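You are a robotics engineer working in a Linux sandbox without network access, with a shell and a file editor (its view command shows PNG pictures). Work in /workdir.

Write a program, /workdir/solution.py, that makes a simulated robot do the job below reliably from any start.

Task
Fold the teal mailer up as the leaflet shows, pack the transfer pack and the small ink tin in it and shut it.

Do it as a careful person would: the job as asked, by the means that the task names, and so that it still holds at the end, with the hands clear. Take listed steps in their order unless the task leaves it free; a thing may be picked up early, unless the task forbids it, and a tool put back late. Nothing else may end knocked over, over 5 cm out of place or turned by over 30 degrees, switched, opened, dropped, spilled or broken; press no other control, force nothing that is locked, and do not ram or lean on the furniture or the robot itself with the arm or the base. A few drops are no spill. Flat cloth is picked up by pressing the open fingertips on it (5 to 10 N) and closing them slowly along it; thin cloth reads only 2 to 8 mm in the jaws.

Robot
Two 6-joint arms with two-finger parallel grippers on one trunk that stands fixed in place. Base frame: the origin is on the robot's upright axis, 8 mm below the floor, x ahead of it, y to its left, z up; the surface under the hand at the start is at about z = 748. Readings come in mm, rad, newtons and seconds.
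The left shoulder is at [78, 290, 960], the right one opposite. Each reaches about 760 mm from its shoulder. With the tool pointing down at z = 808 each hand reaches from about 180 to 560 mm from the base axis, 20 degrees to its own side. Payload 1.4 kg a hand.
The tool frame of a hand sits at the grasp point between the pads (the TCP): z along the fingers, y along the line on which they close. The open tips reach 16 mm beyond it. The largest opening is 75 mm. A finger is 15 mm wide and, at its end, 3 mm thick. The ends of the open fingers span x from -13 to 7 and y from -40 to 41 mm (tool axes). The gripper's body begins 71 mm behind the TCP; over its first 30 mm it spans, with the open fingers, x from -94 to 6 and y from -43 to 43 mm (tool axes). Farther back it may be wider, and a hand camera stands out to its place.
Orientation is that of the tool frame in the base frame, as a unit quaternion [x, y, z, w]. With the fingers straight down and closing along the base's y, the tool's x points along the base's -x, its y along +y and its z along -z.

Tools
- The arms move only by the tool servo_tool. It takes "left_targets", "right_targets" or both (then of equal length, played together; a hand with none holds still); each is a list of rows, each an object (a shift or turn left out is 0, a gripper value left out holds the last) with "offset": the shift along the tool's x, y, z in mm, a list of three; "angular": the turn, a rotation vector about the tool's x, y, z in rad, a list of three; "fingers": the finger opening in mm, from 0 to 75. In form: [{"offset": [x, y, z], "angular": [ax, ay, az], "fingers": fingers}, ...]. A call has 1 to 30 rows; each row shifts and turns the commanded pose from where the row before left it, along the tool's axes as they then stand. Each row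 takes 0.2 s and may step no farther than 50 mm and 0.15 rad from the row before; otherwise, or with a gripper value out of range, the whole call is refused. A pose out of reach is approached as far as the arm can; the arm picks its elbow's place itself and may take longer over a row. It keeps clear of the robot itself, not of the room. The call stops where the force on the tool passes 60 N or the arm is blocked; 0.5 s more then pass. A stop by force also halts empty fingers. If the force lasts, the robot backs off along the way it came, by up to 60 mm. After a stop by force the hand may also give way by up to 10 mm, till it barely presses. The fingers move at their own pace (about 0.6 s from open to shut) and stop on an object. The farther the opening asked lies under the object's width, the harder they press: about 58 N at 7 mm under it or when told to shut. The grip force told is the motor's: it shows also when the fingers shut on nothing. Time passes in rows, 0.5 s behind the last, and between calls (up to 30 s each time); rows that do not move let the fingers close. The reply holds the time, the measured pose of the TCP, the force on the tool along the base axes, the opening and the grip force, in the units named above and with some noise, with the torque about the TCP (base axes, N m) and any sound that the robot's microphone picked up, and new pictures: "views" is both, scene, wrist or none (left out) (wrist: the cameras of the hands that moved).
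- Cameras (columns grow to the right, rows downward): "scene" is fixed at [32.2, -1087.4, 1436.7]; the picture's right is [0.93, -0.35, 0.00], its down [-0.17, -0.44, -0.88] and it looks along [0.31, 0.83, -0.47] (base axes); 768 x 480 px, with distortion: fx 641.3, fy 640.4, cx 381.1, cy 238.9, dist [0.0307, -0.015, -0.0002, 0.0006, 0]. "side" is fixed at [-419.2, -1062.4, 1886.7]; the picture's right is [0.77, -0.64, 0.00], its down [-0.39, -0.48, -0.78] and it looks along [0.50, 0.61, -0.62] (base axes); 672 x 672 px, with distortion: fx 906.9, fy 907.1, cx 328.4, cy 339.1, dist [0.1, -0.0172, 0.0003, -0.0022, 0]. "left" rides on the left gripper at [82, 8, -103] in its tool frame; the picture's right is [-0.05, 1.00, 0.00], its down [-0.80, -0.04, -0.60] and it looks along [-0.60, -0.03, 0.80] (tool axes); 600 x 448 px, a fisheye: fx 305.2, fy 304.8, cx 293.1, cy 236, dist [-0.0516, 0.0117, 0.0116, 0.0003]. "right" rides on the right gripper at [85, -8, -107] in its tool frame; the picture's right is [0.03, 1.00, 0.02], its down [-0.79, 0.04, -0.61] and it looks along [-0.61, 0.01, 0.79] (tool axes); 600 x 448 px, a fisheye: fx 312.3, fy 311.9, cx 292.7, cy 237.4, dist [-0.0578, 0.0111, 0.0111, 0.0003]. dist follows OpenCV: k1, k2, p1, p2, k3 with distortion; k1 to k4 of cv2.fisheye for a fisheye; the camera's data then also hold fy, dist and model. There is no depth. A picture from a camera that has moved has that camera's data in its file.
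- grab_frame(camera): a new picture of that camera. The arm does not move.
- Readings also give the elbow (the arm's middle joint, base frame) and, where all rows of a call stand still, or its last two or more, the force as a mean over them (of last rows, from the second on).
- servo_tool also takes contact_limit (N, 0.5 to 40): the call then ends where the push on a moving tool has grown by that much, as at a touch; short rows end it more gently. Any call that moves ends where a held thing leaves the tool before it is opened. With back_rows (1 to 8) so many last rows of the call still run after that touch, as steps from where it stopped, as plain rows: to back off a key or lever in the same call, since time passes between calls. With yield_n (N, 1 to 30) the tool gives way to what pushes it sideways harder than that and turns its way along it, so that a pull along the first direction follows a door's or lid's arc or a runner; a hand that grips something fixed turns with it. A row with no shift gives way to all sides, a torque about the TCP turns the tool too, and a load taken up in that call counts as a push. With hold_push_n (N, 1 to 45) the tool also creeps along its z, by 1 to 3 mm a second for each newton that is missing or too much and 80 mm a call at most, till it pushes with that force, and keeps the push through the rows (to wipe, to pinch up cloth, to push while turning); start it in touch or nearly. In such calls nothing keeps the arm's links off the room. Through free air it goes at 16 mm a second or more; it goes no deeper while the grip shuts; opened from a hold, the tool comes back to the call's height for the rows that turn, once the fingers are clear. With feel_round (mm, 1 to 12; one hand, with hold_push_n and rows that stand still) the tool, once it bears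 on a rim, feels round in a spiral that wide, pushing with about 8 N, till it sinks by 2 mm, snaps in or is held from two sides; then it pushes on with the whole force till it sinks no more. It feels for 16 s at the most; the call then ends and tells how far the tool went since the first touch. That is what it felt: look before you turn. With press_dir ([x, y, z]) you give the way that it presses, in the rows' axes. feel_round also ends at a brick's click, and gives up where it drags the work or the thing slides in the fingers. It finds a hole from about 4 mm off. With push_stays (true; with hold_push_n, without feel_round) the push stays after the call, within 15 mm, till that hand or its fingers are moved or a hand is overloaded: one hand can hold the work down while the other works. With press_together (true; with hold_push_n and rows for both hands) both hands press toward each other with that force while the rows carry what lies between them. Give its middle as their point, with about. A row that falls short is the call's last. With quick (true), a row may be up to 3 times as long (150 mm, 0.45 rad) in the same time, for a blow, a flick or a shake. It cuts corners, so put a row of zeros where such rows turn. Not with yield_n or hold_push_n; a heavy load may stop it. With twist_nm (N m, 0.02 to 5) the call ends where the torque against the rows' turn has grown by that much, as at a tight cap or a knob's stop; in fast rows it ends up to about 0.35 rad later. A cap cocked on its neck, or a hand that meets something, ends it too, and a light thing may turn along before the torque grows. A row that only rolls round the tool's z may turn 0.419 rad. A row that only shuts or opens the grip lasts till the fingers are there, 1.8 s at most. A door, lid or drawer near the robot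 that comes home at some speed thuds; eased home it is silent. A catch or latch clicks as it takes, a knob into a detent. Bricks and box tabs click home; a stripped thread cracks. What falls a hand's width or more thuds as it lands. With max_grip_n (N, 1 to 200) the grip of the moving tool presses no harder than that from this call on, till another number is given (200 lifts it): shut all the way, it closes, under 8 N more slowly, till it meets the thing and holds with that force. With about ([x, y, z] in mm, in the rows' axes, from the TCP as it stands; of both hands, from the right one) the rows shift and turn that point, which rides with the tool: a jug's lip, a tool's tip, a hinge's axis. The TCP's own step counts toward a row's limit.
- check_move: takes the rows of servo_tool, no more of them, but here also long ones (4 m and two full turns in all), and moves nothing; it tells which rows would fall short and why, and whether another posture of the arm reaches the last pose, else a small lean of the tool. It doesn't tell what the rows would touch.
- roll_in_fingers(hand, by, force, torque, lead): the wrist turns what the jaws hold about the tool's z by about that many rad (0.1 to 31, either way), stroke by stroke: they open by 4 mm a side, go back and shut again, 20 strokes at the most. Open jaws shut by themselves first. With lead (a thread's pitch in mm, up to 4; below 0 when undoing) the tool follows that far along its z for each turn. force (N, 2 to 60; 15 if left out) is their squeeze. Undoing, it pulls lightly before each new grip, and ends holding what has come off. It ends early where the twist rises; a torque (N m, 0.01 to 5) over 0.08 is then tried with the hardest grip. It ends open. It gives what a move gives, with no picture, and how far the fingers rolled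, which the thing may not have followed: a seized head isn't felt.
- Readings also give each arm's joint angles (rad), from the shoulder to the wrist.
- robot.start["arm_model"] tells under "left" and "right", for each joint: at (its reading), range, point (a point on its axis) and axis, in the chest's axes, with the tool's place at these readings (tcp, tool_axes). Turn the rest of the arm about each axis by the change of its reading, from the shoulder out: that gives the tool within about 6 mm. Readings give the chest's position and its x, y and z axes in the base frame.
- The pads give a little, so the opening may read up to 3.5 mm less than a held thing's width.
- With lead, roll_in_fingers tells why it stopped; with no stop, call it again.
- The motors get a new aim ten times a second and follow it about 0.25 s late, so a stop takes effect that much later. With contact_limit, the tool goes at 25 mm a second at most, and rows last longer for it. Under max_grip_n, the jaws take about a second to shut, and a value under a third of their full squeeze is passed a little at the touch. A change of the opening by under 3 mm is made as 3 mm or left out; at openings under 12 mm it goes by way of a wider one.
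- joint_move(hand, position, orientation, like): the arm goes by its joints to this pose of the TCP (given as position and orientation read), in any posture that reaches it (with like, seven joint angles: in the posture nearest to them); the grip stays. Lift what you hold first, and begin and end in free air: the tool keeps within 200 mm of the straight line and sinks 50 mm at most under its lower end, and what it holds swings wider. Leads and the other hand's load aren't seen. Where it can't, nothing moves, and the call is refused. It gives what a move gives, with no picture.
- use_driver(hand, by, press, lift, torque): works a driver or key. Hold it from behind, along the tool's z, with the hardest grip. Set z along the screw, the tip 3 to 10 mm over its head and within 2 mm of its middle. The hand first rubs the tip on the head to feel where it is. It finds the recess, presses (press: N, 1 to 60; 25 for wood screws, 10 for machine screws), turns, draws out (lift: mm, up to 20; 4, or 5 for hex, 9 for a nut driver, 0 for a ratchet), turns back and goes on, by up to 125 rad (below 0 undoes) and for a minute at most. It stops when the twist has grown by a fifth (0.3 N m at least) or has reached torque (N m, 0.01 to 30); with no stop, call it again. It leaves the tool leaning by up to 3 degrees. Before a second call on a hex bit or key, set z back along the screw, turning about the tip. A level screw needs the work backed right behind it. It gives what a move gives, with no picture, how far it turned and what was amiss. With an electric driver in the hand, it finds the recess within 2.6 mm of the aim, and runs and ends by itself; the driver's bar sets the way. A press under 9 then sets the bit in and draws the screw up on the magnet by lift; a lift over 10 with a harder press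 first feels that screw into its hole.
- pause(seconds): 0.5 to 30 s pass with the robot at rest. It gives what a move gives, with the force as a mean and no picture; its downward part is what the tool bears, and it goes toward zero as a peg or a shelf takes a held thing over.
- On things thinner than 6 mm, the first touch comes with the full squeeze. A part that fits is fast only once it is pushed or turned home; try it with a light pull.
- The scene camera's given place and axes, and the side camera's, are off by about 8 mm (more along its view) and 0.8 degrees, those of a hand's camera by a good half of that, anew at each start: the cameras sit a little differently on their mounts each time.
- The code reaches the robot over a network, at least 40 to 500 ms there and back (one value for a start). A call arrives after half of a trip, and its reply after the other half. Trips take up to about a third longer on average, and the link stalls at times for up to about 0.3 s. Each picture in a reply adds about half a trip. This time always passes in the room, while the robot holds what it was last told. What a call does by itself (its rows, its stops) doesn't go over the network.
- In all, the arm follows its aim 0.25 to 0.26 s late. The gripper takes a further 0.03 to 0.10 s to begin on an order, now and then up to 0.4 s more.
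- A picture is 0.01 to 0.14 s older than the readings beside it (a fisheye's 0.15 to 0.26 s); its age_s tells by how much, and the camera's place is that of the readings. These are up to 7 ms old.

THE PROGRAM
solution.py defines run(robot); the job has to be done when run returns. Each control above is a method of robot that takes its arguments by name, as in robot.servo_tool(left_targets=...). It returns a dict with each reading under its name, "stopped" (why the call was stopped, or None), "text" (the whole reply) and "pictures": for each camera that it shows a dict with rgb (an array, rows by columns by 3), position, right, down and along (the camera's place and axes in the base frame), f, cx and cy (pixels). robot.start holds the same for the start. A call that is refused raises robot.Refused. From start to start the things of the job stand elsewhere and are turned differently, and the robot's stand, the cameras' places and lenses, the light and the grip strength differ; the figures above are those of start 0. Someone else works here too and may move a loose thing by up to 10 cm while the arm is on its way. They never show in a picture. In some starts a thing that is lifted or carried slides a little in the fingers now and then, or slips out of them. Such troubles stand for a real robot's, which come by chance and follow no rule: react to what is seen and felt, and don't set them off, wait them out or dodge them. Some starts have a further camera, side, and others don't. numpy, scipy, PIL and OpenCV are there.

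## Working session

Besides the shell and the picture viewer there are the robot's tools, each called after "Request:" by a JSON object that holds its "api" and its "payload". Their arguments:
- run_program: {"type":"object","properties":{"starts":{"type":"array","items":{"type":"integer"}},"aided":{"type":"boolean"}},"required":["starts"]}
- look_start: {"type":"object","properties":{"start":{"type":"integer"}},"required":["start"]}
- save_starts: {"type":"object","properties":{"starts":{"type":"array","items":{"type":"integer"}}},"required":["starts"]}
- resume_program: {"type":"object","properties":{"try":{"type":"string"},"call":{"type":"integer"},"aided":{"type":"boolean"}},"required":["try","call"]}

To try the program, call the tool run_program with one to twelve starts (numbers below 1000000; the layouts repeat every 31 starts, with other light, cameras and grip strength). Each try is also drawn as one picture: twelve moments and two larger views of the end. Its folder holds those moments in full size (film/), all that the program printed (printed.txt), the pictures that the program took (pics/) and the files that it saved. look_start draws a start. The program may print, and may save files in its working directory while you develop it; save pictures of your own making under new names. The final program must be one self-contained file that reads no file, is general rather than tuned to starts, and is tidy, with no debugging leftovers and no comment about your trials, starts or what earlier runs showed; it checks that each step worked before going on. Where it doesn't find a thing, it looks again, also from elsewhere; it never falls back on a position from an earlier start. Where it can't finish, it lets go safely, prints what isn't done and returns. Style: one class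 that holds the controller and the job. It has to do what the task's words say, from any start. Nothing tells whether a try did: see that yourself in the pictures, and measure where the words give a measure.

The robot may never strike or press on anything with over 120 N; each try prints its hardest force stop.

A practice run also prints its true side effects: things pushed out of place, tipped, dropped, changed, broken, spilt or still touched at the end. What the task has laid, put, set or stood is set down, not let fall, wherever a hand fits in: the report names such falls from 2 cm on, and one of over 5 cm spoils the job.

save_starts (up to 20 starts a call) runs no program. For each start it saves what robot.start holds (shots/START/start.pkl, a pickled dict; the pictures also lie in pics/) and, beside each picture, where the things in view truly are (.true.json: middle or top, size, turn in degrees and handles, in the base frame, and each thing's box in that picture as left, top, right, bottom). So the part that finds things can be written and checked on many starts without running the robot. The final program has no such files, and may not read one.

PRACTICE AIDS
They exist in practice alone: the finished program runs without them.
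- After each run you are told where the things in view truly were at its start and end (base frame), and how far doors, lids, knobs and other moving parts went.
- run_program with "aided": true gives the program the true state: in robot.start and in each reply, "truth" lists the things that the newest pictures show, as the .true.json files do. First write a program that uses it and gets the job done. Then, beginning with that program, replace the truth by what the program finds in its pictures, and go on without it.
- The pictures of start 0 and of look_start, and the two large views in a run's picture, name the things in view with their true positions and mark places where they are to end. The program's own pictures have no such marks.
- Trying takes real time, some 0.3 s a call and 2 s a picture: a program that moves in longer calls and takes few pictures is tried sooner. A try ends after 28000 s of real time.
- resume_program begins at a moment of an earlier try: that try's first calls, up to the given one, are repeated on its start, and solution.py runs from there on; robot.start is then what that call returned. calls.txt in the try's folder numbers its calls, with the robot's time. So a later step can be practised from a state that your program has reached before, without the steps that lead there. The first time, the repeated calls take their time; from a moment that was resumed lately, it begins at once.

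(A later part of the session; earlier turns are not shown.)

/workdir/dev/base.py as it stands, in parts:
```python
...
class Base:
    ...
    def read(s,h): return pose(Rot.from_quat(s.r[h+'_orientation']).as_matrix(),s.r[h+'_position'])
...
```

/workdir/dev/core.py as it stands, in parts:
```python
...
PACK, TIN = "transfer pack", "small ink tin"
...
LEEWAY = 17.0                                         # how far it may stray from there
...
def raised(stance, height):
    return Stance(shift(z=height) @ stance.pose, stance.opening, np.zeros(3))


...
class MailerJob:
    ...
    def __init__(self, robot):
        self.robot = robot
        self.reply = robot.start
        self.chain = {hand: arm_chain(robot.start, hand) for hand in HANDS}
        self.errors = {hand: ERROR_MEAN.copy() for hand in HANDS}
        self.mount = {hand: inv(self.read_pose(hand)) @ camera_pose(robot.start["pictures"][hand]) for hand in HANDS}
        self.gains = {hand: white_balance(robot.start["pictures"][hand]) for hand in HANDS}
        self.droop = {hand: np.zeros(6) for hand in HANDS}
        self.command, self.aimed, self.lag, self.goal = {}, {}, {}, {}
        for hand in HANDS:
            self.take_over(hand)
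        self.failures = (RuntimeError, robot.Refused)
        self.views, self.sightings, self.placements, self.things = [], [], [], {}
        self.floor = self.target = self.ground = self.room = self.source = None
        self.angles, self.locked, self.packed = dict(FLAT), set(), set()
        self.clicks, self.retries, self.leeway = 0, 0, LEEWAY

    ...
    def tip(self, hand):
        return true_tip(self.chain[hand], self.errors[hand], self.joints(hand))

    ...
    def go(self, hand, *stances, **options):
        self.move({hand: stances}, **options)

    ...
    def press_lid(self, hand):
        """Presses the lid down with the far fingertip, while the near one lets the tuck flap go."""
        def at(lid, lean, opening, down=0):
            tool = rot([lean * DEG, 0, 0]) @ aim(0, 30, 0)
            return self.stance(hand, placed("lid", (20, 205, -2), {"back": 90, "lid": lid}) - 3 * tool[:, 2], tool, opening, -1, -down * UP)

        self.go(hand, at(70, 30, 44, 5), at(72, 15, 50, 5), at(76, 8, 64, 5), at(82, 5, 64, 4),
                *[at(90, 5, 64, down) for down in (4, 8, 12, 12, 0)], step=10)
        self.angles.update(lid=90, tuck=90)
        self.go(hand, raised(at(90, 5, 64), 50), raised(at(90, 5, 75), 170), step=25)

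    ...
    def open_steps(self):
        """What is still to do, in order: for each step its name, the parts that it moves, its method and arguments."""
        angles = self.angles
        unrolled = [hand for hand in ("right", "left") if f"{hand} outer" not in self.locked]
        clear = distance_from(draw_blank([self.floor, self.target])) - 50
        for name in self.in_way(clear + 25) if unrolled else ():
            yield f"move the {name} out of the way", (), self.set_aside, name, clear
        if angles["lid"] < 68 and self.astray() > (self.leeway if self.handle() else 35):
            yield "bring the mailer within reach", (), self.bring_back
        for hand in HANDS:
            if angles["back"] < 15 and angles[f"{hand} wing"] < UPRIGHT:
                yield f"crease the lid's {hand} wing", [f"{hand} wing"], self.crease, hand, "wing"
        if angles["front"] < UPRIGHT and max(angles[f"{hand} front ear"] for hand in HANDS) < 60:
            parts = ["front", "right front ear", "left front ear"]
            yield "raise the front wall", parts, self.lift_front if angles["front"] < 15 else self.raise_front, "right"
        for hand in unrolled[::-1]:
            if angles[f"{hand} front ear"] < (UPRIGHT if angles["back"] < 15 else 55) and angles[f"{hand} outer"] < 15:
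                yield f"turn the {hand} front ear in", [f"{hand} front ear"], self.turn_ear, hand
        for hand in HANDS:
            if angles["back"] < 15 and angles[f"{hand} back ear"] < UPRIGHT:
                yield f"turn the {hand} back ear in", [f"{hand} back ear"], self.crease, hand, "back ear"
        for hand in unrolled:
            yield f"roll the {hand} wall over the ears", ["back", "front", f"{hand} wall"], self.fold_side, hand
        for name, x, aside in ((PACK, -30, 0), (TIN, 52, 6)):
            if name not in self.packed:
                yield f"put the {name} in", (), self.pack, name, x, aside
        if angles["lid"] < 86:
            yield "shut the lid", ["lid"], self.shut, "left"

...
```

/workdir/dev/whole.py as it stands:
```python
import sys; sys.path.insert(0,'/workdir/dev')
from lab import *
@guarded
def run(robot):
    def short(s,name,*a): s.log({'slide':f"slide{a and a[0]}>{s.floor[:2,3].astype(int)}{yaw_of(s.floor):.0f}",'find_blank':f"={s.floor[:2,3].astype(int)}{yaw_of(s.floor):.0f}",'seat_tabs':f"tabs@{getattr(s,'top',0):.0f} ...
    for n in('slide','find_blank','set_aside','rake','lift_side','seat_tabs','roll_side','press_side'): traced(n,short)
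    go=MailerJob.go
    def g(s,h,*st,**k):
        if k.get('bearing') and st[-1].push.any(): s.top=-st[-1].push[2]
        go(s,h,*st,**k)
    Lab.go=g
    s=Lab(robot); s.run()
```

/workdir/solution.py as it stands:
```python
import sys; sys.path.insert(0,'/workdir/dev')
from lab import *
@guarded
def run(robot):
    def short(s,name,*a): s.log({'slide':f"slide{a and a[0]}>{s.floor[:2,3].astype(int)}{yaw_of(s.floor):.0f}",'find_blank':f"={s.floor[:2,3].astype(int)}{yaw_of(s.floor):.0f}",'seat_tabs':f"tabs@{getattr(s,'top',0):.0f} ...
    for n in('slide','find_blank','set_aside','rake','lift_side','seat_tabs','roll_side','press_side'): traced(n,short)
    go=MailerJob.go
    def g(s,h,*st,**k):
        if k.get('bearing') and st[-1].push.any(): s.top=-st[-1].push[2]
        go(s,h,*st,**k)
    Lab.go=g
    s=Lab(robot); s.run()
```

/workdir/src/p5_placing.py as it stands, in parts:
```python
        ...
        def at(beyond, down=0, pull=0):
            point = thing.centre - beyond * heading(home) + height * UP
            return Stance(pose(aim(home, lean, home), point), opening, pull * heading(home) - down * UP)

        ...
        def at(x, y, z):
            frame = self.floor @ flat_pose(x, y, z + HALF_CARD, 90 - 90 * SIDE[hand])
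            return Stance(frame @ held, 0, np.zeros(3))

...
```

```bash
cd /workdir && cat dev/lab.py && cat src/p4_seeing.py && cat dev/r8.py dev/from.txt && ls runs | tail -8 && cat dev/ed.py
```

```text
import os,pickle,time,glob,traceback
os.system('/workdir/dev/mk.sh')
from core import *
np.set_printoptions(suppress=True,linewidth=200,precision=1)
NAMES={'back':'back wall','front':'front wall','lid':'lid','tuck':'tuck flap'}; SH={'back':'B','front':'F','lid':'lid','tuck':'tuck'}
for sd in HANDS:
    for n,t,k in(('back ear','back ear','be'),('front ear','front ear','fe'),('outer','outer wall','o'),('top','wall top','t'),('inner','inner wall','i'),('wing','lid wing','w')):
        NAMES[f'{sd} {n}']=f'{sd} {t}'; SH[f'{sd} {n}']=sd[0].upper()+k
KEYS=set(pickle.load(open('/workdir/shots/8/start.pkl','rb')))|{'truth','stopped','text','pictures'}
class Spy:
    def __init__(s,robot,lab): s._r=robot; s.lab=lab; s.start=robot.start; s.Refused=robot.Refused
    def __getattr__(s,n):
        f=getattr(s._r,n)
        def g(**k):
            s.lab.calls+=1; r=f(**k)
            if r.get('pictures'): s.rgb=list(r['pictures'].values())[0]['rgb']
            if 'truth' in r and r.get('pictures'): s.lab.truth.update({t['name']:{**t,'call':s.lab.calls} for t in r['truth']})
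            for key in r:
                if key not in KEYS and not any(w in key for w in('joints allow','mean force','taken','stops so far')): s.lab.log('   KEY',key,r[key])
            return r
        return g
class Lab(MailerJob):
    def __init__(s,robot,resume=None):
        s.logf=open('log.txt','w'); s.shots=[]; s.calls=0; s.truth={}; s.t0=time.time()
        if resume:
            s.__dict__.update(pickle.load(open(glob.glob(f'/workdir/runs/{resume}.pkl')[0],'rb'))); s.robot=Spy(robot,s); s.views=[]; s.failures=(RuntimeError,robot.Refused); s.things=getattr(s,'things',{}); s.source=getattr(s,'source',None); D=getattr(s,'done',set()); s.packed=getattr(s,'packed',D&{PACK,TIN}); s.locked=getattr(s,'locked',{k for h in HANDS if h+' wall' in D for k in s.squared(h)}); s.angles.update(dict.fromkeys(s.locked,89.6)); s.leeway=LEEWAY; s.retries=getattr(s,'retries',0); s.gains=getattr(s,'gains',dict.fromkeys(HANDS,np.ones(3))); s.target=getattr(s,'target',flat_pose(390,0,s.floor[2,3],-90)); s.droop=getattr(s,'droop',{h:np.zeros(6) for h in HANDS})
            s.goal={h:g._replace(push=g.push*np.ones(3)) for h,g in s.goal.items()}
        else: super().__init__(Spy(robot,s))
    def log(s,*a): print(*a,file=s.logf,flush=True)
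    def save(s,name,say=1):
        pickle.dump({k:v for k,v in s.__dict__.items() if k not in('robot','logf','shots','t0','auto','peek','show','nmove','zoom','views','failures')},open(name+'.pkl','wb')); say and s.log('SAVED',name,'call',s.calls,'clock',s.reply['clock'],'real',round(time.time()-s.t0))
    clicks=0; last={}; auto=None; zoom=0; show=(); nmove=0
    def move(s,*a,**k):
        try: super().move(*a,**k)
        finally:
            if s.auto:
                f=[f for f in traceback.extract_stack() if f.name not in('move','go')][-1]; s.nmove+=1
                s.peek(f'{s.nmove} {f.name}',s.auto,show=s.show=='all' or s.nmove in s.show)
    def own(s,h): return apply(inv(s.floor),s.tip(h)[:3,3])*[SIDE[h],1,1]
    def true_floor(s):
        m=s.truth['teal mailer']; return flat_pose(*m['centre'],m['yaw'])
    def anchor(s): s.world=s.floor@inv(s.true_floor())
    def cheat(s):
        z=s.floor[2,3]; s.floor=s.world@s.true_floor(); s.floor[2,3]=z
        s.angles.update({k:s.truth['teal mailer '+n]['now'] for k,n in NAMES.items() if 'teal mailer '+n in s.truth})
    def shot(s,im,tag):
        im=cv2.resize(im,(480,360),interpolation=cv2.INTER_AREA); cv2.putText(im,tag,(5,20),0,.6,(0,0,255),2); s.shots.append(im)
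        S=s.shots+[s.shots[0]*0]*(-len(s.shots)%4); cv2.imwrite('m.png',np.vstack([np.hstack(S[i:i+4]) for i in range(0,len(S),4)]))
    def peek(s,tag,cams=('scene',),show=True):
        T={}
        for c in cams:
            r=s.robot.grab_frame(camera=c); T.update({t['name']:t for t in r.get('truth',[])}); p=r['pictures'][c]; im=p['rgb'][...,::-1]
            if c in('scene','side'):
                u=project(p,apply(s.floor,[0,30,80]),camera_pose(p)); w=520*p['f']/np.linalg.norm(s.floor[:3,3]-p['position'])
                im=cv2.warpAffine(im,np.array([[w/480,0,u[0]-w/2],[0,w/480,u[1]-w*3/8]]),(480,360),flags=cv2.INTER_CUBIC|cv2.WARP_INVERSE_MAP)
            elif s.zoom:
                u=project(p,apply(s.read_pose(c),[0,0,0]),camera_pose(p)); w=s.zoom
                im=cv2.warpAffine(im,np.array([[w/480,0,u[0]-w/2],[0,w/480,u[1]-w*3/8]]),(480,360),flags=cv2.INTER_CUBIC|cv2.WARP_INVERSE_MAP)
            if show: s.shot(im,tag)
        a=' '.join(f"{SH[k]}={T['teal mailer '+n]['now']:.0f}" for k,n in NAMES.items() if 'teal mailer '+n in T and abs(T['teal mailer '+n]['now']-s.last.get(k,0))>1.6 and not s.last.update({k:T['teal mailer '+n]['now']}))
        m=T.get('teal mailer'); mm=''
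        if m and hasattr(s,'world'):
            d=inv(s.floor)@s.world@s.true_floor(); mm=f"box{d[:3,3].round().astype(int)} yaw{yaw_of(d):.0f} tilt{m['tilt']}"
        s.log(tag,'|',a,'|',mm,*[f"{h[0]}{s.own(h).round().astype(int)} e{(s.floor[:3,:3].T@(s.tip(h)-s.goal[h].pose)[:3,3]*[SIDE[h],1,1]).round().astype(int)} f{(s.floor[:3,:3].T@s.reply[h+'_contact_force']*[SIDE[h],1,1]).round().astype(int)} w{s.width(h):.0f} g{s.reply[h+'_grasp_force']:.0f}" for h in HANDS if s.own(h)[2]<280])
def on(name,p,**a):
    A=dict.fromkeys(PANELS,0.); A.update({k.replace('_',' '):v for k,v in a.items()}); return apply(panel_poses(np.eye(4),A)[name],p)
def traced(name,after=None):
    f=getattr(Lab,name)
    if f.__name__=='g': return
    def g(s,*a,**k):
        try: return f(s,*a,**k)
        finally: after(s,name,*a)
    setattr(Lab,name,g)
def place_log(s,name,*a):
    m=s.truth['teal mailer']
    s.log(name,*[SEATS[list(x),:3].astype(int).tolist() if isinstance(x,tuple) else x for x in a[:1]],'est',s.floor[:3,3].round(),round(yaw_of(s.floor)),'true',np.array(m['centre']),m['yaw'],*[f"{n[-4:]}{t.centre[:2].round()}{(t.centre-s.truth[n]['centre'])[:2].round()}" for n,t in s.things.items() if n in s.truth and name!='slide'])
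def _view(s,name):
    d=np.linalg.norm((forward(s.chain[name],s.aimed[name])[0]-s.read_pose(name))[:3,3])
    if d>8 or s.goal[name].push.any(): s.log(f'OFF{name[0]}{d:.0f}'+'push'*int(s.goal[name].push.any()))
    v=MailerJob.view(s,name); tag=[f.name for f in traceback.extract_stack() if f.name not in('_view','g','sight','<listcomp>')][-1]
    pickle.dump(dict({k:x for k,x in v.items() if k not in('rgb','chroma','teal','clear')},clear=cv2.imencode('.png',v['clear'].astype(np.uint8))[1],truth=dict(s.truth),floor=s.floor,angles=dict(s.angles),world=getattr(s,'world',None),tag=tag,gains=s.gains[name],tip=s.tip(name),png=cv2.imencode('.png',s.robot.rgb)[1]),open(f'v{s.calls:03d}_{name}.pkl','wb')); return v
Lab.view=_view
def load_views(run,tag=None):
    out=[]
    for k,f in enumerate(sorted(glob.glob(f'/workdir/runs/{run}/v[0-9]*.pkl'))):
        d=pickle.load(open(f,'rb')); a,b=os.path.split(f)
        if tag and d['tag'] not in tag: continue
        rgb=cv2.imdecode(d['png'],1) if 'png' in d else cv2.imread([p for p in sorted(glob.glob(f'{a}/pics/*.png')) if '/000' not in p][k])[...,::-1]
        v=make_view({**d,'rgb':rgb},d.get('gains',white_balance({'rgb':rgb})),d['pose']); out.append({**d,**v,'clear':cv2.imdecode(d['clear'],0).astype(np.float32),'evidence':v['evidence']*cv2.imdecode(d['clear'],0),'file':a.split('/')[-1]+' '+b[1:-4]})
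    return out
def montage(ims,cols,f='a'):
    ims=ims+[ims[0]*0]*(-len(ims)%cols); cv2.imwrite(f'/workdir/v/{f}.png',np.vstack([np.hstack(ims[i:i+cols]) for i in range(0,len(ims),cols)]))
def guarded(f):
    def run(robot):
        try: f(robot)
        except Exception as e: print(repr(e)[:300],repr(e.__context__ or "")[:150],[(x.name,x.lineno) for x in traceback.extract_tb(e.__traceback__) if x.name not in('g','go','move','mv','p2')][1:],file=sys.stdout if hasattr(robot,'lab') else open('err.txt','w'))
    return run
import sys
def truth_line(s):
    a=' '.join(f"{SH[k]}={s.truth['teal mailer '+n]['now']:.0f}" for k,n in NAMES.items() if 'teal mailer '+n in s.truth and abs(s.truth['teal mailer '+n]['now']-s.last.get(k,0))>2.6 and not s.last.update({k:s.truth['teal mailer '+n]['now']}))
    d=inv(s.floor)@s.world@s.true_floor(); return f"{a} | box{d[:2,3].round().astype(int)} yaw{yaw_of(d):.0f} "
def cheat_measure(s,views,*a,**k):
    s.log([f.name for f in traceback.extract_stack() if f.name not in('look','cheat_measure','g')][-1],s.calls,truth_line(s)); s.cheat(); s.save(f'c{s.calls}',0)

def _measure(s,*a):
    tag=[f.name for f in traceback.extract_stack() if f.name not in('look','look_at_side','_measure','g')][-1]
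    try: MailerJob.measure(s,*a)
    except RuntimeError: tag+=' LOST'; raise
    finally:
        if s.truth:
            if not hasattr(s,'world'): s.anchor()
            e=' '.join(f"{SH[k]}{s.angles[k]-s.truth['teal mailer '+n]['now']:+.0f}" for k,n in NAMES.items() if 'teal mailer '+n in s.truth and s.truth['teal mailer '+n].get('call',0)>=s.calls-1 and abs(s.angles[k]-s.truth['teal mailer '+n]['now'])>5)
            s.log(tag,s.calls,truth_line(s),e and 'ERR '+e,f"{s.fit['share']:.2f}" if s.fit['share']<.8 else '')
        else:
            s.log(tag,s.calls,' '.join(f"{SH[k]}={s.angles[k]:.0f}" for k in NAMES if abs(s.angles[k]-s.last.get(k,0))>4 and not s.last.update({k:s.angles[k]})),f"{s.fit['share']:.2f}" if s.fit['share']<.8 else '')
        s.save(f'c{s.calls}',0)
Lab.measure=_measure
import core
def _track(*a): Lab.fit=track(*a); return Lab.fit
core.track=_track
def draw_fit(v,floor,angles,cam=None):
    im=np.clip(v['rgb'][...,::-1]*1.25,0,255).astype(np.uint8).copy(); v={**v,'pose':v['pose'] if cam is None else cam}
    n,l,uv,nm,kind=outline_in(v,panel_poses(floor,angles)); off=find_edges(v,uv,nm,kind,2)
    for p,o,k in zip(uv,off,kind): cv2.circle(im,(int(p[0]),int(p[1])),1,(0,255,0) if np.isfinite(o) else (0,0,255) if k!=SHADE_STEP else (255,0,255),-1)
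    cv2.putText(im,v['file'],(5,20),0,.5,(0,0,255),1); return im
def true_state(v):
    m=v['truth']['teal mailer']; F=v['world']@flat_pose(*m['centre'],m['yaw']); F[2,3]=v['floor'][2,3]
    return F,{**v['angles'],**{k:v['truth']['teal mailer '+n]['now'] for k,n in NAMES.items() if 'teal mailer '+n in v['truth']}}

def _attempt(s,parts,step,*a):
    s.log('>>',step.__name__,*[x for x in a if isinstance(x,str)]); MailerJob.attempt(s,parts,step,*a)
    if step.__name__=='put_in': s.log('filled',s.filled(),*[apply(inv(s.true_floor()),s.truth[n]['centre']).round() for n in(PACK,TIN) if n in s.truth])
def _recover(s,e):
    s.log('TROUBLE',s.calls,str(e)[:150],[f'{x.name}:{x.lineno}' for x in traceback.extract_tb(e.__traceback__) if x.name not in('g','go','move','mv','p2','attempt')]); s.troubles=getattr(s,'troubles',0)+1
    if s.troubles>s.patience: raise SystemError('too many troubles')
    MailerJob.recover(s,e)
Lab.patience=5
Lab.attempt=_attempt; Lab.recover=_recover
def stepwise(name):
    """split the moves made directly by a method into one move a stance"""
    go=MailerJob.go
    def g(s,hand,*st,**k):
        if sys._getframe(1).f_code.co_name!=name: return go(s,hand,*st,**k)
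        for x in st: go(s,hand,x,**k)
    Lab.go=g
def stepbraced(name):
    br=MailerJob.braced
    def g(s,hand,st,*a):
        if sys._getframe(1).f_code.co_name!=name: return br(s,hand,st,*a)
        for x in st: br(s,hand,[x],*a)
    Lab.braced=g
def fine(s,keys=('front','back','right outer','right top','right inner','right front ear','right back ear'),hand='right'):
    def pk(tag,cams=('scene',),show=True):
        lg=s.log; s.log=lambda *a:None; Lab.peek(s,tag,cams,show); del s.log
        if hasattr(s,'dry'): return
        h=hand; s.log(tag,*[f"{SH[k]}{s.truth['teal mailer '+NAMES[k]]['now']:.1f}"+'?'*(s.truth['teal mailer '+NAMES[k]]['call']<=s.calls-len(cams)) for k in keys],s.own(h).round().astype(int),f"f{(s.floor[:3,:3].T@s.reply[h+'_contact_force']*[SIDE[h],1,1]).round().astype(int)} w{s.width(h):.0f} g{s.reply[h+"_grasp_force"]:.0f}")
    s.peek=pk

    # ---------------------------------------------------------- seeing

    def camera(self, hand, q, errors):
        return true_tip(self.chain[hand], errors, q) @ self.mount[hand] @ twist(errors[16:])

    def view(self, name):
        """A new picture from a hand that rests in free air, with the arms masked out. The arm's droop is learnt too."""
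        picture = self.robot.grab_frame(camera=name)["pictures"][name]
        if np.linalg.norm((forward(self.chain[name], self.aimed[name])[0] - self.read_pose(name))[:3, 3]) > 18:
            self.catch_up(name)
        self.droop[name] += 0.2 * np.clip(self.aimed[name] - self.joints(name), -0.015, 0.015)
        hulls, balls = [], []
        for hand in HANDS:
            q, errors = self.joints(hand), self.errors[hand]
            hulls += [apply(self.tip(hand), finger_hull(side, self.width(hand))) for side in (-1, 1)]
            arm = arm_balls(self.chain[hand], q + joint_error(self.chain[hand], errors, q))
            arm[:, :3] = apply(twist(errors[10:16]), arm[:, :3])
            balls += list(arm[:-3] if hand == name else arm)
        view = make_view(picture, self.gains[name], self.camera(name, self.joints(name), self.errors[name]), hulls, balls)
        return {**view, "hand": name, "joints": self.joints(name)}

    def settle(self):
        self.reply = self.robot.pause(seconds=0.5)

    def sight(self, hand, anew=False):
        """Measures a hand's camera against the flat blank, and learns the arm's errors from it."""
        view = self.view(hand)
        self.views.append(view)
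        known = sum(s[0] == hand for s in self.sightings)
        seen = sight_blank(view, self.floor, known < 4 or anew) if known else None
        if seen is None:
            guess, score = search_blank(view, self.floor[2, 3] if self.placements else TABLE_Z)
            seen = sight_blank(view, guess, True) if score > 0.35 else None
        if seen is None:
            return False
        found = view["pose"] @ inv(seen[0])
        if not self.placements or anew or (known and apart(found, self.floor) > (12 if known >= 4 else 40)):
            self.placements.append([*found[:2, 3], yaw_of(found)])
        self.sightings.append((hand, len(self.placements) - 1, self.joints(hand), *seen))
        self.adjust()
        return True

    def adjust(self):
        """Fits both arms' errors, the table's height and the blank's places to all sightings."""
        count = len(self.placements)
        mean = np.r_[ERROR_MEAN, ERROR_MEAN, TABLE_Z, np.ravel(self.placements)]
        spread = np.r_[ERROR_SPREAD, ERROR_SPREAD, TABLE_Z_SPREAD, [300, 300, 90] * count]
        x = np.r_[self.errors["left"], self.errors["right"], mean[44:]]

        def miss(own, hand, q, camera, weight):
            e = inv(flat_pose(own[23], own[24], own[22], own[25]) @ camera) @ self.camera(hand, q, own[:22])
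            return weight @ np.r_[rotvec(e), e[:3, 3]]

        for _ in range(2):
            r, j = np.zeros((len(self.sightings), 6)), np.zeros((len(self.sightings), 6, len(x)))
            for n, (hand, place, *seen) in enumerate(self.sightings):
                own = np.r_[22 * HANDS.index(hand) + np.arange(22), 44, 45 + 3 * place + np.arange(3)]
                r[n] = miss(x[own], hand, *seen)
                j[n][:, own] = np.array([miss(x[own] + d, hand, *seen) - r[n] for d in np.diag(spread[own] * 1e-4)]).T / 1e-4
            trust = np.ones(len(r))
            for _ in range(4):
                information = np.einsum("n,nia,nib->ab", trust, j, j) + np.eye(len(x))
                step = -np.linalg.solve(information, np.einsum("n,nia,ni->a", trust, j, r) + (x - mean) / spread)
                trust = 1 / (1 + ((r + j @ step) ** 2).sum(1) / 30)
            x = x + step * spread
        self.errors = {"left": x[:22], "right": x[22:44]}
        for hand in HANDS:
            self.goal[hand] = self.goal[hand]._replace(pose=true_tip(self.chain[hand], self.errors[hand], self.aimed[hand]))
        self.placements = x[45:].reshape(-1, 3).tolist()
        self.floor = flat_pose(x[-3], x[-2], x[44], x[-1])

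    def look_out(self, left, right, roll=0):
        self.move({hand: [self.lookout(hand, turn, roll)] for hand, turn in zip(HANDS, (left, right))})
        self.settle()

    def survey(self):
        """Looks over the table: finds the blank, the pack and the tin, the table's edge and what else stands there."""
        for hand in HANDS:
            self.jump(hand, self.lookout(hand, 45))
        for count, lookout in enumerate(LOOKOUTS):
            if count < 4 or min(sum(s[0] == hand for s in self.sightings) for hand in HANDS) < 2:
                with suppress(*self.failures):
                    self.look_out(*lookout)
                for hand in HANDS:
                    self.sight(hand)
        if not self.sightings:
            raise RuntimeError("the flat mailer wasn't found")
        views = [{**view, "pose": self.camera(view["hand"], view["joints"], self.errors[view["hand"]])} for view in self.views]
        self.spot(views)
        self.ground, self.room = chart_table(views, self.floor, self.things.values())
        self.target = self.work_place()

    def find_blank(self):
        """Measures the blank again after it may have moved."""
        for turns in ((40, 40), (10, 10), (65, 0), (0, 65)):
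            self.look_out(*turns)
            first = self.sight("left", True)
            if self.sight("right", not first) or first:
                return self.spot(self.views[-2:])
        raise RuntimeError("the flat mailer was lost from sight")

    def search(self, name):
        for lookout in LOOKOUTS:
            try:
                self.look_out(*lookout)
            except self.failures as trouble:
                self.recover(trouble)
            self.spot([self.view(hand) for hand in HANDS])
            if name in self.things:
                return
        raise RuntimeError(f"the {name} wasn't found")

    def overview(self, hand, parts=()):
        """The stance for looking at the mailer; nearer to the robot where that takes in a part that is to be seen."""
        near = self.angles["front"] < 38 and any("front" in part for part in parts)
        return self.stance(hand, (150, -20 - 40 * near, 175), aim(-65, 12 - 8 * near, -60))

    def look(self, *hands, at=(), earlier=()):
        """Measures the mailer from above with one hand's camera, or with both after letting go of it."""
        if not hands:
            self.let_go()
        self.move({hand: [self.overview(hand, at)] for hand in hands or HANDS}, 45, slack=60)
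        self.measure(hands or HANDS, at, earlier)

    def look_at_side(self, hand):
        """Measures a side wall with the camera on its side, from straight above it and from outside."""
        self.go(hand, self.stance(hand, (112, 10, 170), aim(-105, 12, -80)), step=45, slack=60)
        self.settle()
        self.look(hand, at=[f"{hand} wall"], earlier=[self.view(hand)])

    def measure(self, hands, parts, earlier=()):
        """Finds the mailer's place and folds from where the hands are, searching for the named parts."""
        self.settle()
        self.views = [*earlier, *map(self.view, hands)]
        fit = track(self.views, self.floor, self.angles, parts, self.locked)
        if fit["share"] < 0.6 or fit["count"] < 30:
            raise RuntimeError("the mailer isn't where it was")
        self.floor, self.angles = fit["floor"], fit["angles"]

    def calibrate(self):
        """Shows each hand's camera the flat blank from postures like those of the work."""
        postures = [((150, -40, 120), (-90, 40, 0)), ((130, 90, 140), (-70, 55, -30)), ((70, 40, 200), (-60, 30, -70)),
                    ((60, 20, 150), (-10, 45, -90)), ((70, -10, 110), (25, 10, -60)), ((40, 0, 130), (-10, 25, 0)),
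                    ((-10, -40, 130), (-130, 20, 0)), ((80, -70, 110), (-90, 0, 0))]
        for hand in HANDS:
            self.park(OTHER[hand])
            for point, tool in postures:
                self.go(hand, self.stance(hand, point, aim(*tool)), slack=40)
                self.settle()
                self.sight(hand)
import sys; sys.path.insert(0,'/workdir/dev')
from lab import *
@guarded
def run(robot):
    s=Lab(robot,open('/workdir/dev/from.txt').read().strip())
    for n in('set_aside','rake','search','peer'): traced(n,lambda s,name,*a: s.log(name,*[t.centre[:2].round() for t in s.things.values()]))
    s.packed.add(PACK)
    try: s.work()
    finally: s.release()
139_start12/c529
141_start37
142_start37
143_start31
143_start32
143_start35
143_start36
143_start64
143_start70
import glob
def sub(old,new,count=1):
    hits=[p for p in glob.glob('/workdir/src/p*.py')+['/workdir/dev/lab.py'] if old in open(p).read()]
    assert len(hits)==1,(hits,old[:60]); t=open(hits[0]).read(); assert count==0 or t.count(old)==count,(t.count(old),old[:60]); open(hits[0],'w').write(t.replace(old,new))
def method(new):
    """replace a function or method of the same name"""
    import re
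    new=new.strip('\n')+'\n'; head=re.match(r'( *)def (\w+)\(',new); ind=head[1]
    pat=re.compile(r'^'+ind+r'def '+head[2]+r'\(.*?\n(?=\n+ {0,%d}\S|\Z)'%len(ind),re.S|re.M)
    hits=[p for p in glob.glob('/workdir/src/p*.py') if pat.search(open(p).read())]; assert len(hits)==1,(hits,head[2])
    t=open(hits[0]).read(); open(hits[0],'w').write(pat.sub(lambda m:new,t,1))
```

```bash
cd /workdir && cat > /tmp/e1.py <<'EOF'
import sys; sys.path.insert(0,'/workdir/dev'); from ed import *
sub("""                *[at(90, 5, 64, down) for down in (4, 8, 12, 12, 0)], step=10)
        self.angles.update(lid=90, tuck=90)
        self.go(hand, raised(at(90, 5, 64), 50), raised(at(90, 5, 75), 170), step=25)""",
"""                *[at(90, 5, 64, down) for down in (4, 8, 12, 12)], step=10)
        self.lid_gap = (self.tip(hand) - self.goal[hand].pose)[2, 3]
        self.angles.update(lid=90, tuck=90)
        self.go(hand, at(90, 5, 64), raised(at(90, 5, 64), 50), raised(at(90, 5, 75), 170), step=25)""")
sub('''"""Presses the lid down with the far fingertip, while the near one lets the tuck flap go."""''',
    '''"""Presses the lid down with the far fingertip, while the near one lets the tuck flap go, and feels how far it went."""''')
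sub("""self.clicks, self.retries, self.leeway = 0, 0, LEEWAY""","""self.clicks, self.retries, self.leeway, self.lid_gap = 0, 0, LEEWAY, np.inf""")
sub("""if angles["lid"] < 86:""","""if angles["lid"] < 80 or self.lid_gap > 6:""")
sub("((PACK, -30, 0), (TIN, 52, 6))","((PACK, -28, 0), (TIN, 49, 8))")
sub("s.leeway=LEEWAY; s.retries","s.leeway=LEEWAY; s.lid_gap=getattr(s,'lid_gap',np.inf); s.retries")
EOF
python3 /tmp/e1.py && python3 - <<'EOF'
p='/workdir/dev/whole.py'; t=open(p).read()
t=t.replace("""'seat_tabs':f"tabs""","""'press_lid':f"OFFgap{s.lid_gap:.1f}",'seat_tabs':f"tabs""").replace("'roll_side','press_side')","'roll_side','press_side','press_lid')")
open(p,'w').write(t)
EOF
cp dev/whole.py solution.py; cat src/p5_placing.py | sed -n 130,251p; python3 dev/dry.py 9 2>&1 | grep -v "card\|SHELF\|arms 2" | tail
```

```text
        last = stances[-1]._replace(push=-2 * UP)
        self.go(hand, *stances, last, last, step=12, sliding=0)
        free = Stance(pose(last.pose[:3, :3], (*last.pose[:2, 3], self.tip(hand)[2, 3] + 1)), self.width(hand) + 9, np.zeros(3))
        self.goal[hand], self.source = last._replace(opening=self.width(hand)), None
        self.go(hand, free, free, free, raised(free, 25), raised(free, 85), step=20, max_grip_n=200)

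    def in_way(self, clear):
        return [name for name, thing in self.things.items() if look_up(clear, [thing.centre])[0] < thing.length / 2]

    def set_aside(self, name, clear):
        """Moves a thing to the nearest spot of the table that a chart gives as clear."""
        hand, thing, grid = self.nearer_hand(name), self.things[name], table_grid(self.table(), CELL)
        reach = np.linalg.norm((grid - self.chain[hand]["point"][0])[..., :2], axis=2)
        spare = np.min([clear - 12, self.ground - 15, self.room - 20], 0) - thing.length / 2
        cost = np.linalg.norm(grid - thing.centre, axis=2) + 4 * np.maximum(np.abs(reach - 340) - 100, 0) - 20 * np.minimum(spare, 0)
        spot = grid.reshape(-1, 3)[(cost + 1e4 * (grid[..., 0] < 270)).argmin()]
        hand, held, thing = self.pick(name)
        side = self.homeward(hand, spot)[0]
        down = Stance(flat_pose(*spot, side) @ held, 0, np.zeros(3))
        self.go(hand, raised(down, 20), step=22, slack=40, sliding=0)
        self.set_down(hand, down)
        self.things[name] = thing._replace(centre=spot, yaw=side)

    def nearer_hand(self, name):
        if name not in self.things:
            self.search(name)
        return min(HANDS, key=lambda hand: self.homeward(hand, self.things[name].centre)[1])

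    def put_in(self, name, x, aside):
        """Sets a thing down in the open box at a place along its width, coming down a little aside of that."""
        def at(x, y, z):
            frame = self.floor @ flat_pose(x, y, z + HALF_CARD, 90 - 90 * SIDE[hand])
            return Stance(frame @ held, 0, np.zeros(3))

        hand = self.nearer_hand(name)
        stance = self.grasp(hand, name, upright=True)
        if not stance or self.cramped(hand, stance) > 5 or self.homeward(hand, self.things[name].centre)[1] > 490:
            self.set_aside(name, distance_from(draw_blank([self.floor])))
        self.park(OTHER[self.nearer_hand(name)])
        hand, held, _ = self.pick(name, upright=True)
        self.go(hand, at(215 * SIDE[hand], -25, 28), at(185 * SIDE[hand], -25, 78), at(x + aside, -15, 78), step=25, slack=60, sliding=0)
        self.check_held(hand)
        self.set_down(hand, at(x + aside, 1, 70), at(x + aside, 1, 8), at(x, 1, 4), at(x, 1, 0))

    # ---------------------------------------------------------- placing the mailer

    def work_place(self):
        """The place nearest to the handiest one where the blank has room and its floor lies on the table."""
        def cost(place):
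            crowded = max(0, 10 - look_up(self.room, apply(place, RIM)).min())
            over = max(0, 4 - look_up(self.ground, apply(place, np.c_[PANELS["floor"][3], np.zeros(4)])).min())
            return np.linalg.norm(place[:2, 3] - (WORK_X, 0)) + 3 * abs(yaw_of(place) + 90) + 3 * crowded + 1.2 * over

        return min((flat_pose(WORK_X + x, y, self.floor[2, 3], yaw) for x in range(-4, 13, 4) for y in range(-30, 31, 15)
                    for yaw in (-96, -93, -90, -87, -84)), key=cost)

    def astray(self):
        """How far the mailer is from its work place. Ahead and back count most, as the arms' reach is tight there."""
        x, y = (self.floor - self.target)[:2, 3]
        return max(abs(x), 1.3 * (WORK_X - self.floor[0, 3]), 0.7 * abs(y), 2.7 * abs(wrap(yaw_of(self.floor) - yaw_of(self.target))))

    def slide(self, cage, places):
        """Slides the blank through some places with the fingertips in two of its seats, learning from their lag how hard to push."""
        def at(hand, place, out=0, push=(0, 0, 0)):
            point = apply(place, SEATS[seats[hand], :3] + out * WAYS_OUT[seats[hand]]) + height[hand] * UP
            home, reach = self.homeward(hand, point)
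            return Stance(pose(aim(home, sliding_lean(reach), home), point), 0, np.array(push))

        def way(hand):
            return np.array([apply(place, SEATS[seats[hand], :3]) for place in places])

        def onward(hand):
            return unit(np.gradient(way(hand), axis=0))

        def along(hand):
            pushes = drag[hand] * onward(hand) + 1.8 * unit(way(OTHER[hand]) - way(hand)) - 3 * UP
            return [at(hand, place, 0, push) for place, push in zip(places, pushes)]

        seats, height, drag = dict(zip(HANDS, CAGES[cage])), dict.fromkeys(HANDS, 0), dict.fromkeys(HANDS, 3.0)
        self.move({hand: [raised(at(hand, places[0], 16), 65)] for hand in HANDS}, slack=40)
        self.settle()
        for hand in HANDS:
            self.sight(hand)
        if apart(self.floor, places[0]) > 25:
            return
        first, last, places = self.floor, places[-1], [self.floor, *places[1:]]
        self.move({hand: [raised(at(hand, first, 15), 18)] for hand in HANDS})
        self.move({hand: [at(hand, first, 15, -force * UP) for force in (0, 7, 7)] for hand in HANDS}, 14)
        height = {hand: (self.tip(hand) - self.goal[hand].pose)[2, 3] for hand in HANDS}
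        self.move({hand: [at(hand, first, 15, -3 * UP), at(hand, first, 0, -3 * UP - 5 * first[:3, :3] @ WAYS_OUT[seat])]
                   for hand, seat in seats.items()}, 6)
        for stage in np.array_split(np.arange(len(places)), 1 + len(places) // 4):
            self.move({hand: [along(hand)[k] for k in stage] for hand in HANDS}, 14)
            for hand in HANDS:
                lag = (self.goal[hand].pose - self.tip(hand))[:3, 3]
                height[hand] -= np.clip(lag[2], -0.7, 3)
                drag[hand] = np.clip(drag[hand] + 0.12 * lag @ onward(hand)[stage[-1]], 0.5, 8)
        self.move({hand: [along(hand)[-1]] * 3 + [at(hand, last), raised(at(hand, last, 5), 25)] for hand in HANDS}, 14, slack=20)
        self.floor = last

    def place_blank(self):
        """Turns the blank's front to the robot, with the pack and the tin out of its way."""
        shoulders, doubts = [self.chain[hand]["point"][0] for hand in HANDS], 1.5 * (SEATS[CAGES, 4].min(1) < 20)
        for count in range(14):
            strokes = [] if self.astray() < 9 + count else plan_strokes(self.floor, self.target, shoulders, self.ground, self.room, doubts)
            swept = draw_blank([self.floor] + [place for _, places in strokes for place in places])
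            clear = np.minimum(distance_from(swept) - 25, distance_from(draw_blank([self.target])) - 50)
            in_way, before = self.in_way(clear), self.floor
            if not in_way and not strokes:
                break
            try:
                if in_way:
                    self.set_aside(in_way[0], clear)
                else:
                    self.slide(*strokes[0])
            except self.failures as trouble:
                self.recover(trouble)
            self.find_blank()
            if not in_way and apart(self.floor, before) < apart(self.floor, strokes[0][1][-1]) / 2:
                doubts[strokes[0][0]] += 1
        if self.astray() > 35:
            raise RuntimeError("the blank couldn't be brought within reach of both hands")
The mailer is folded, packed and shut.
dry done
```

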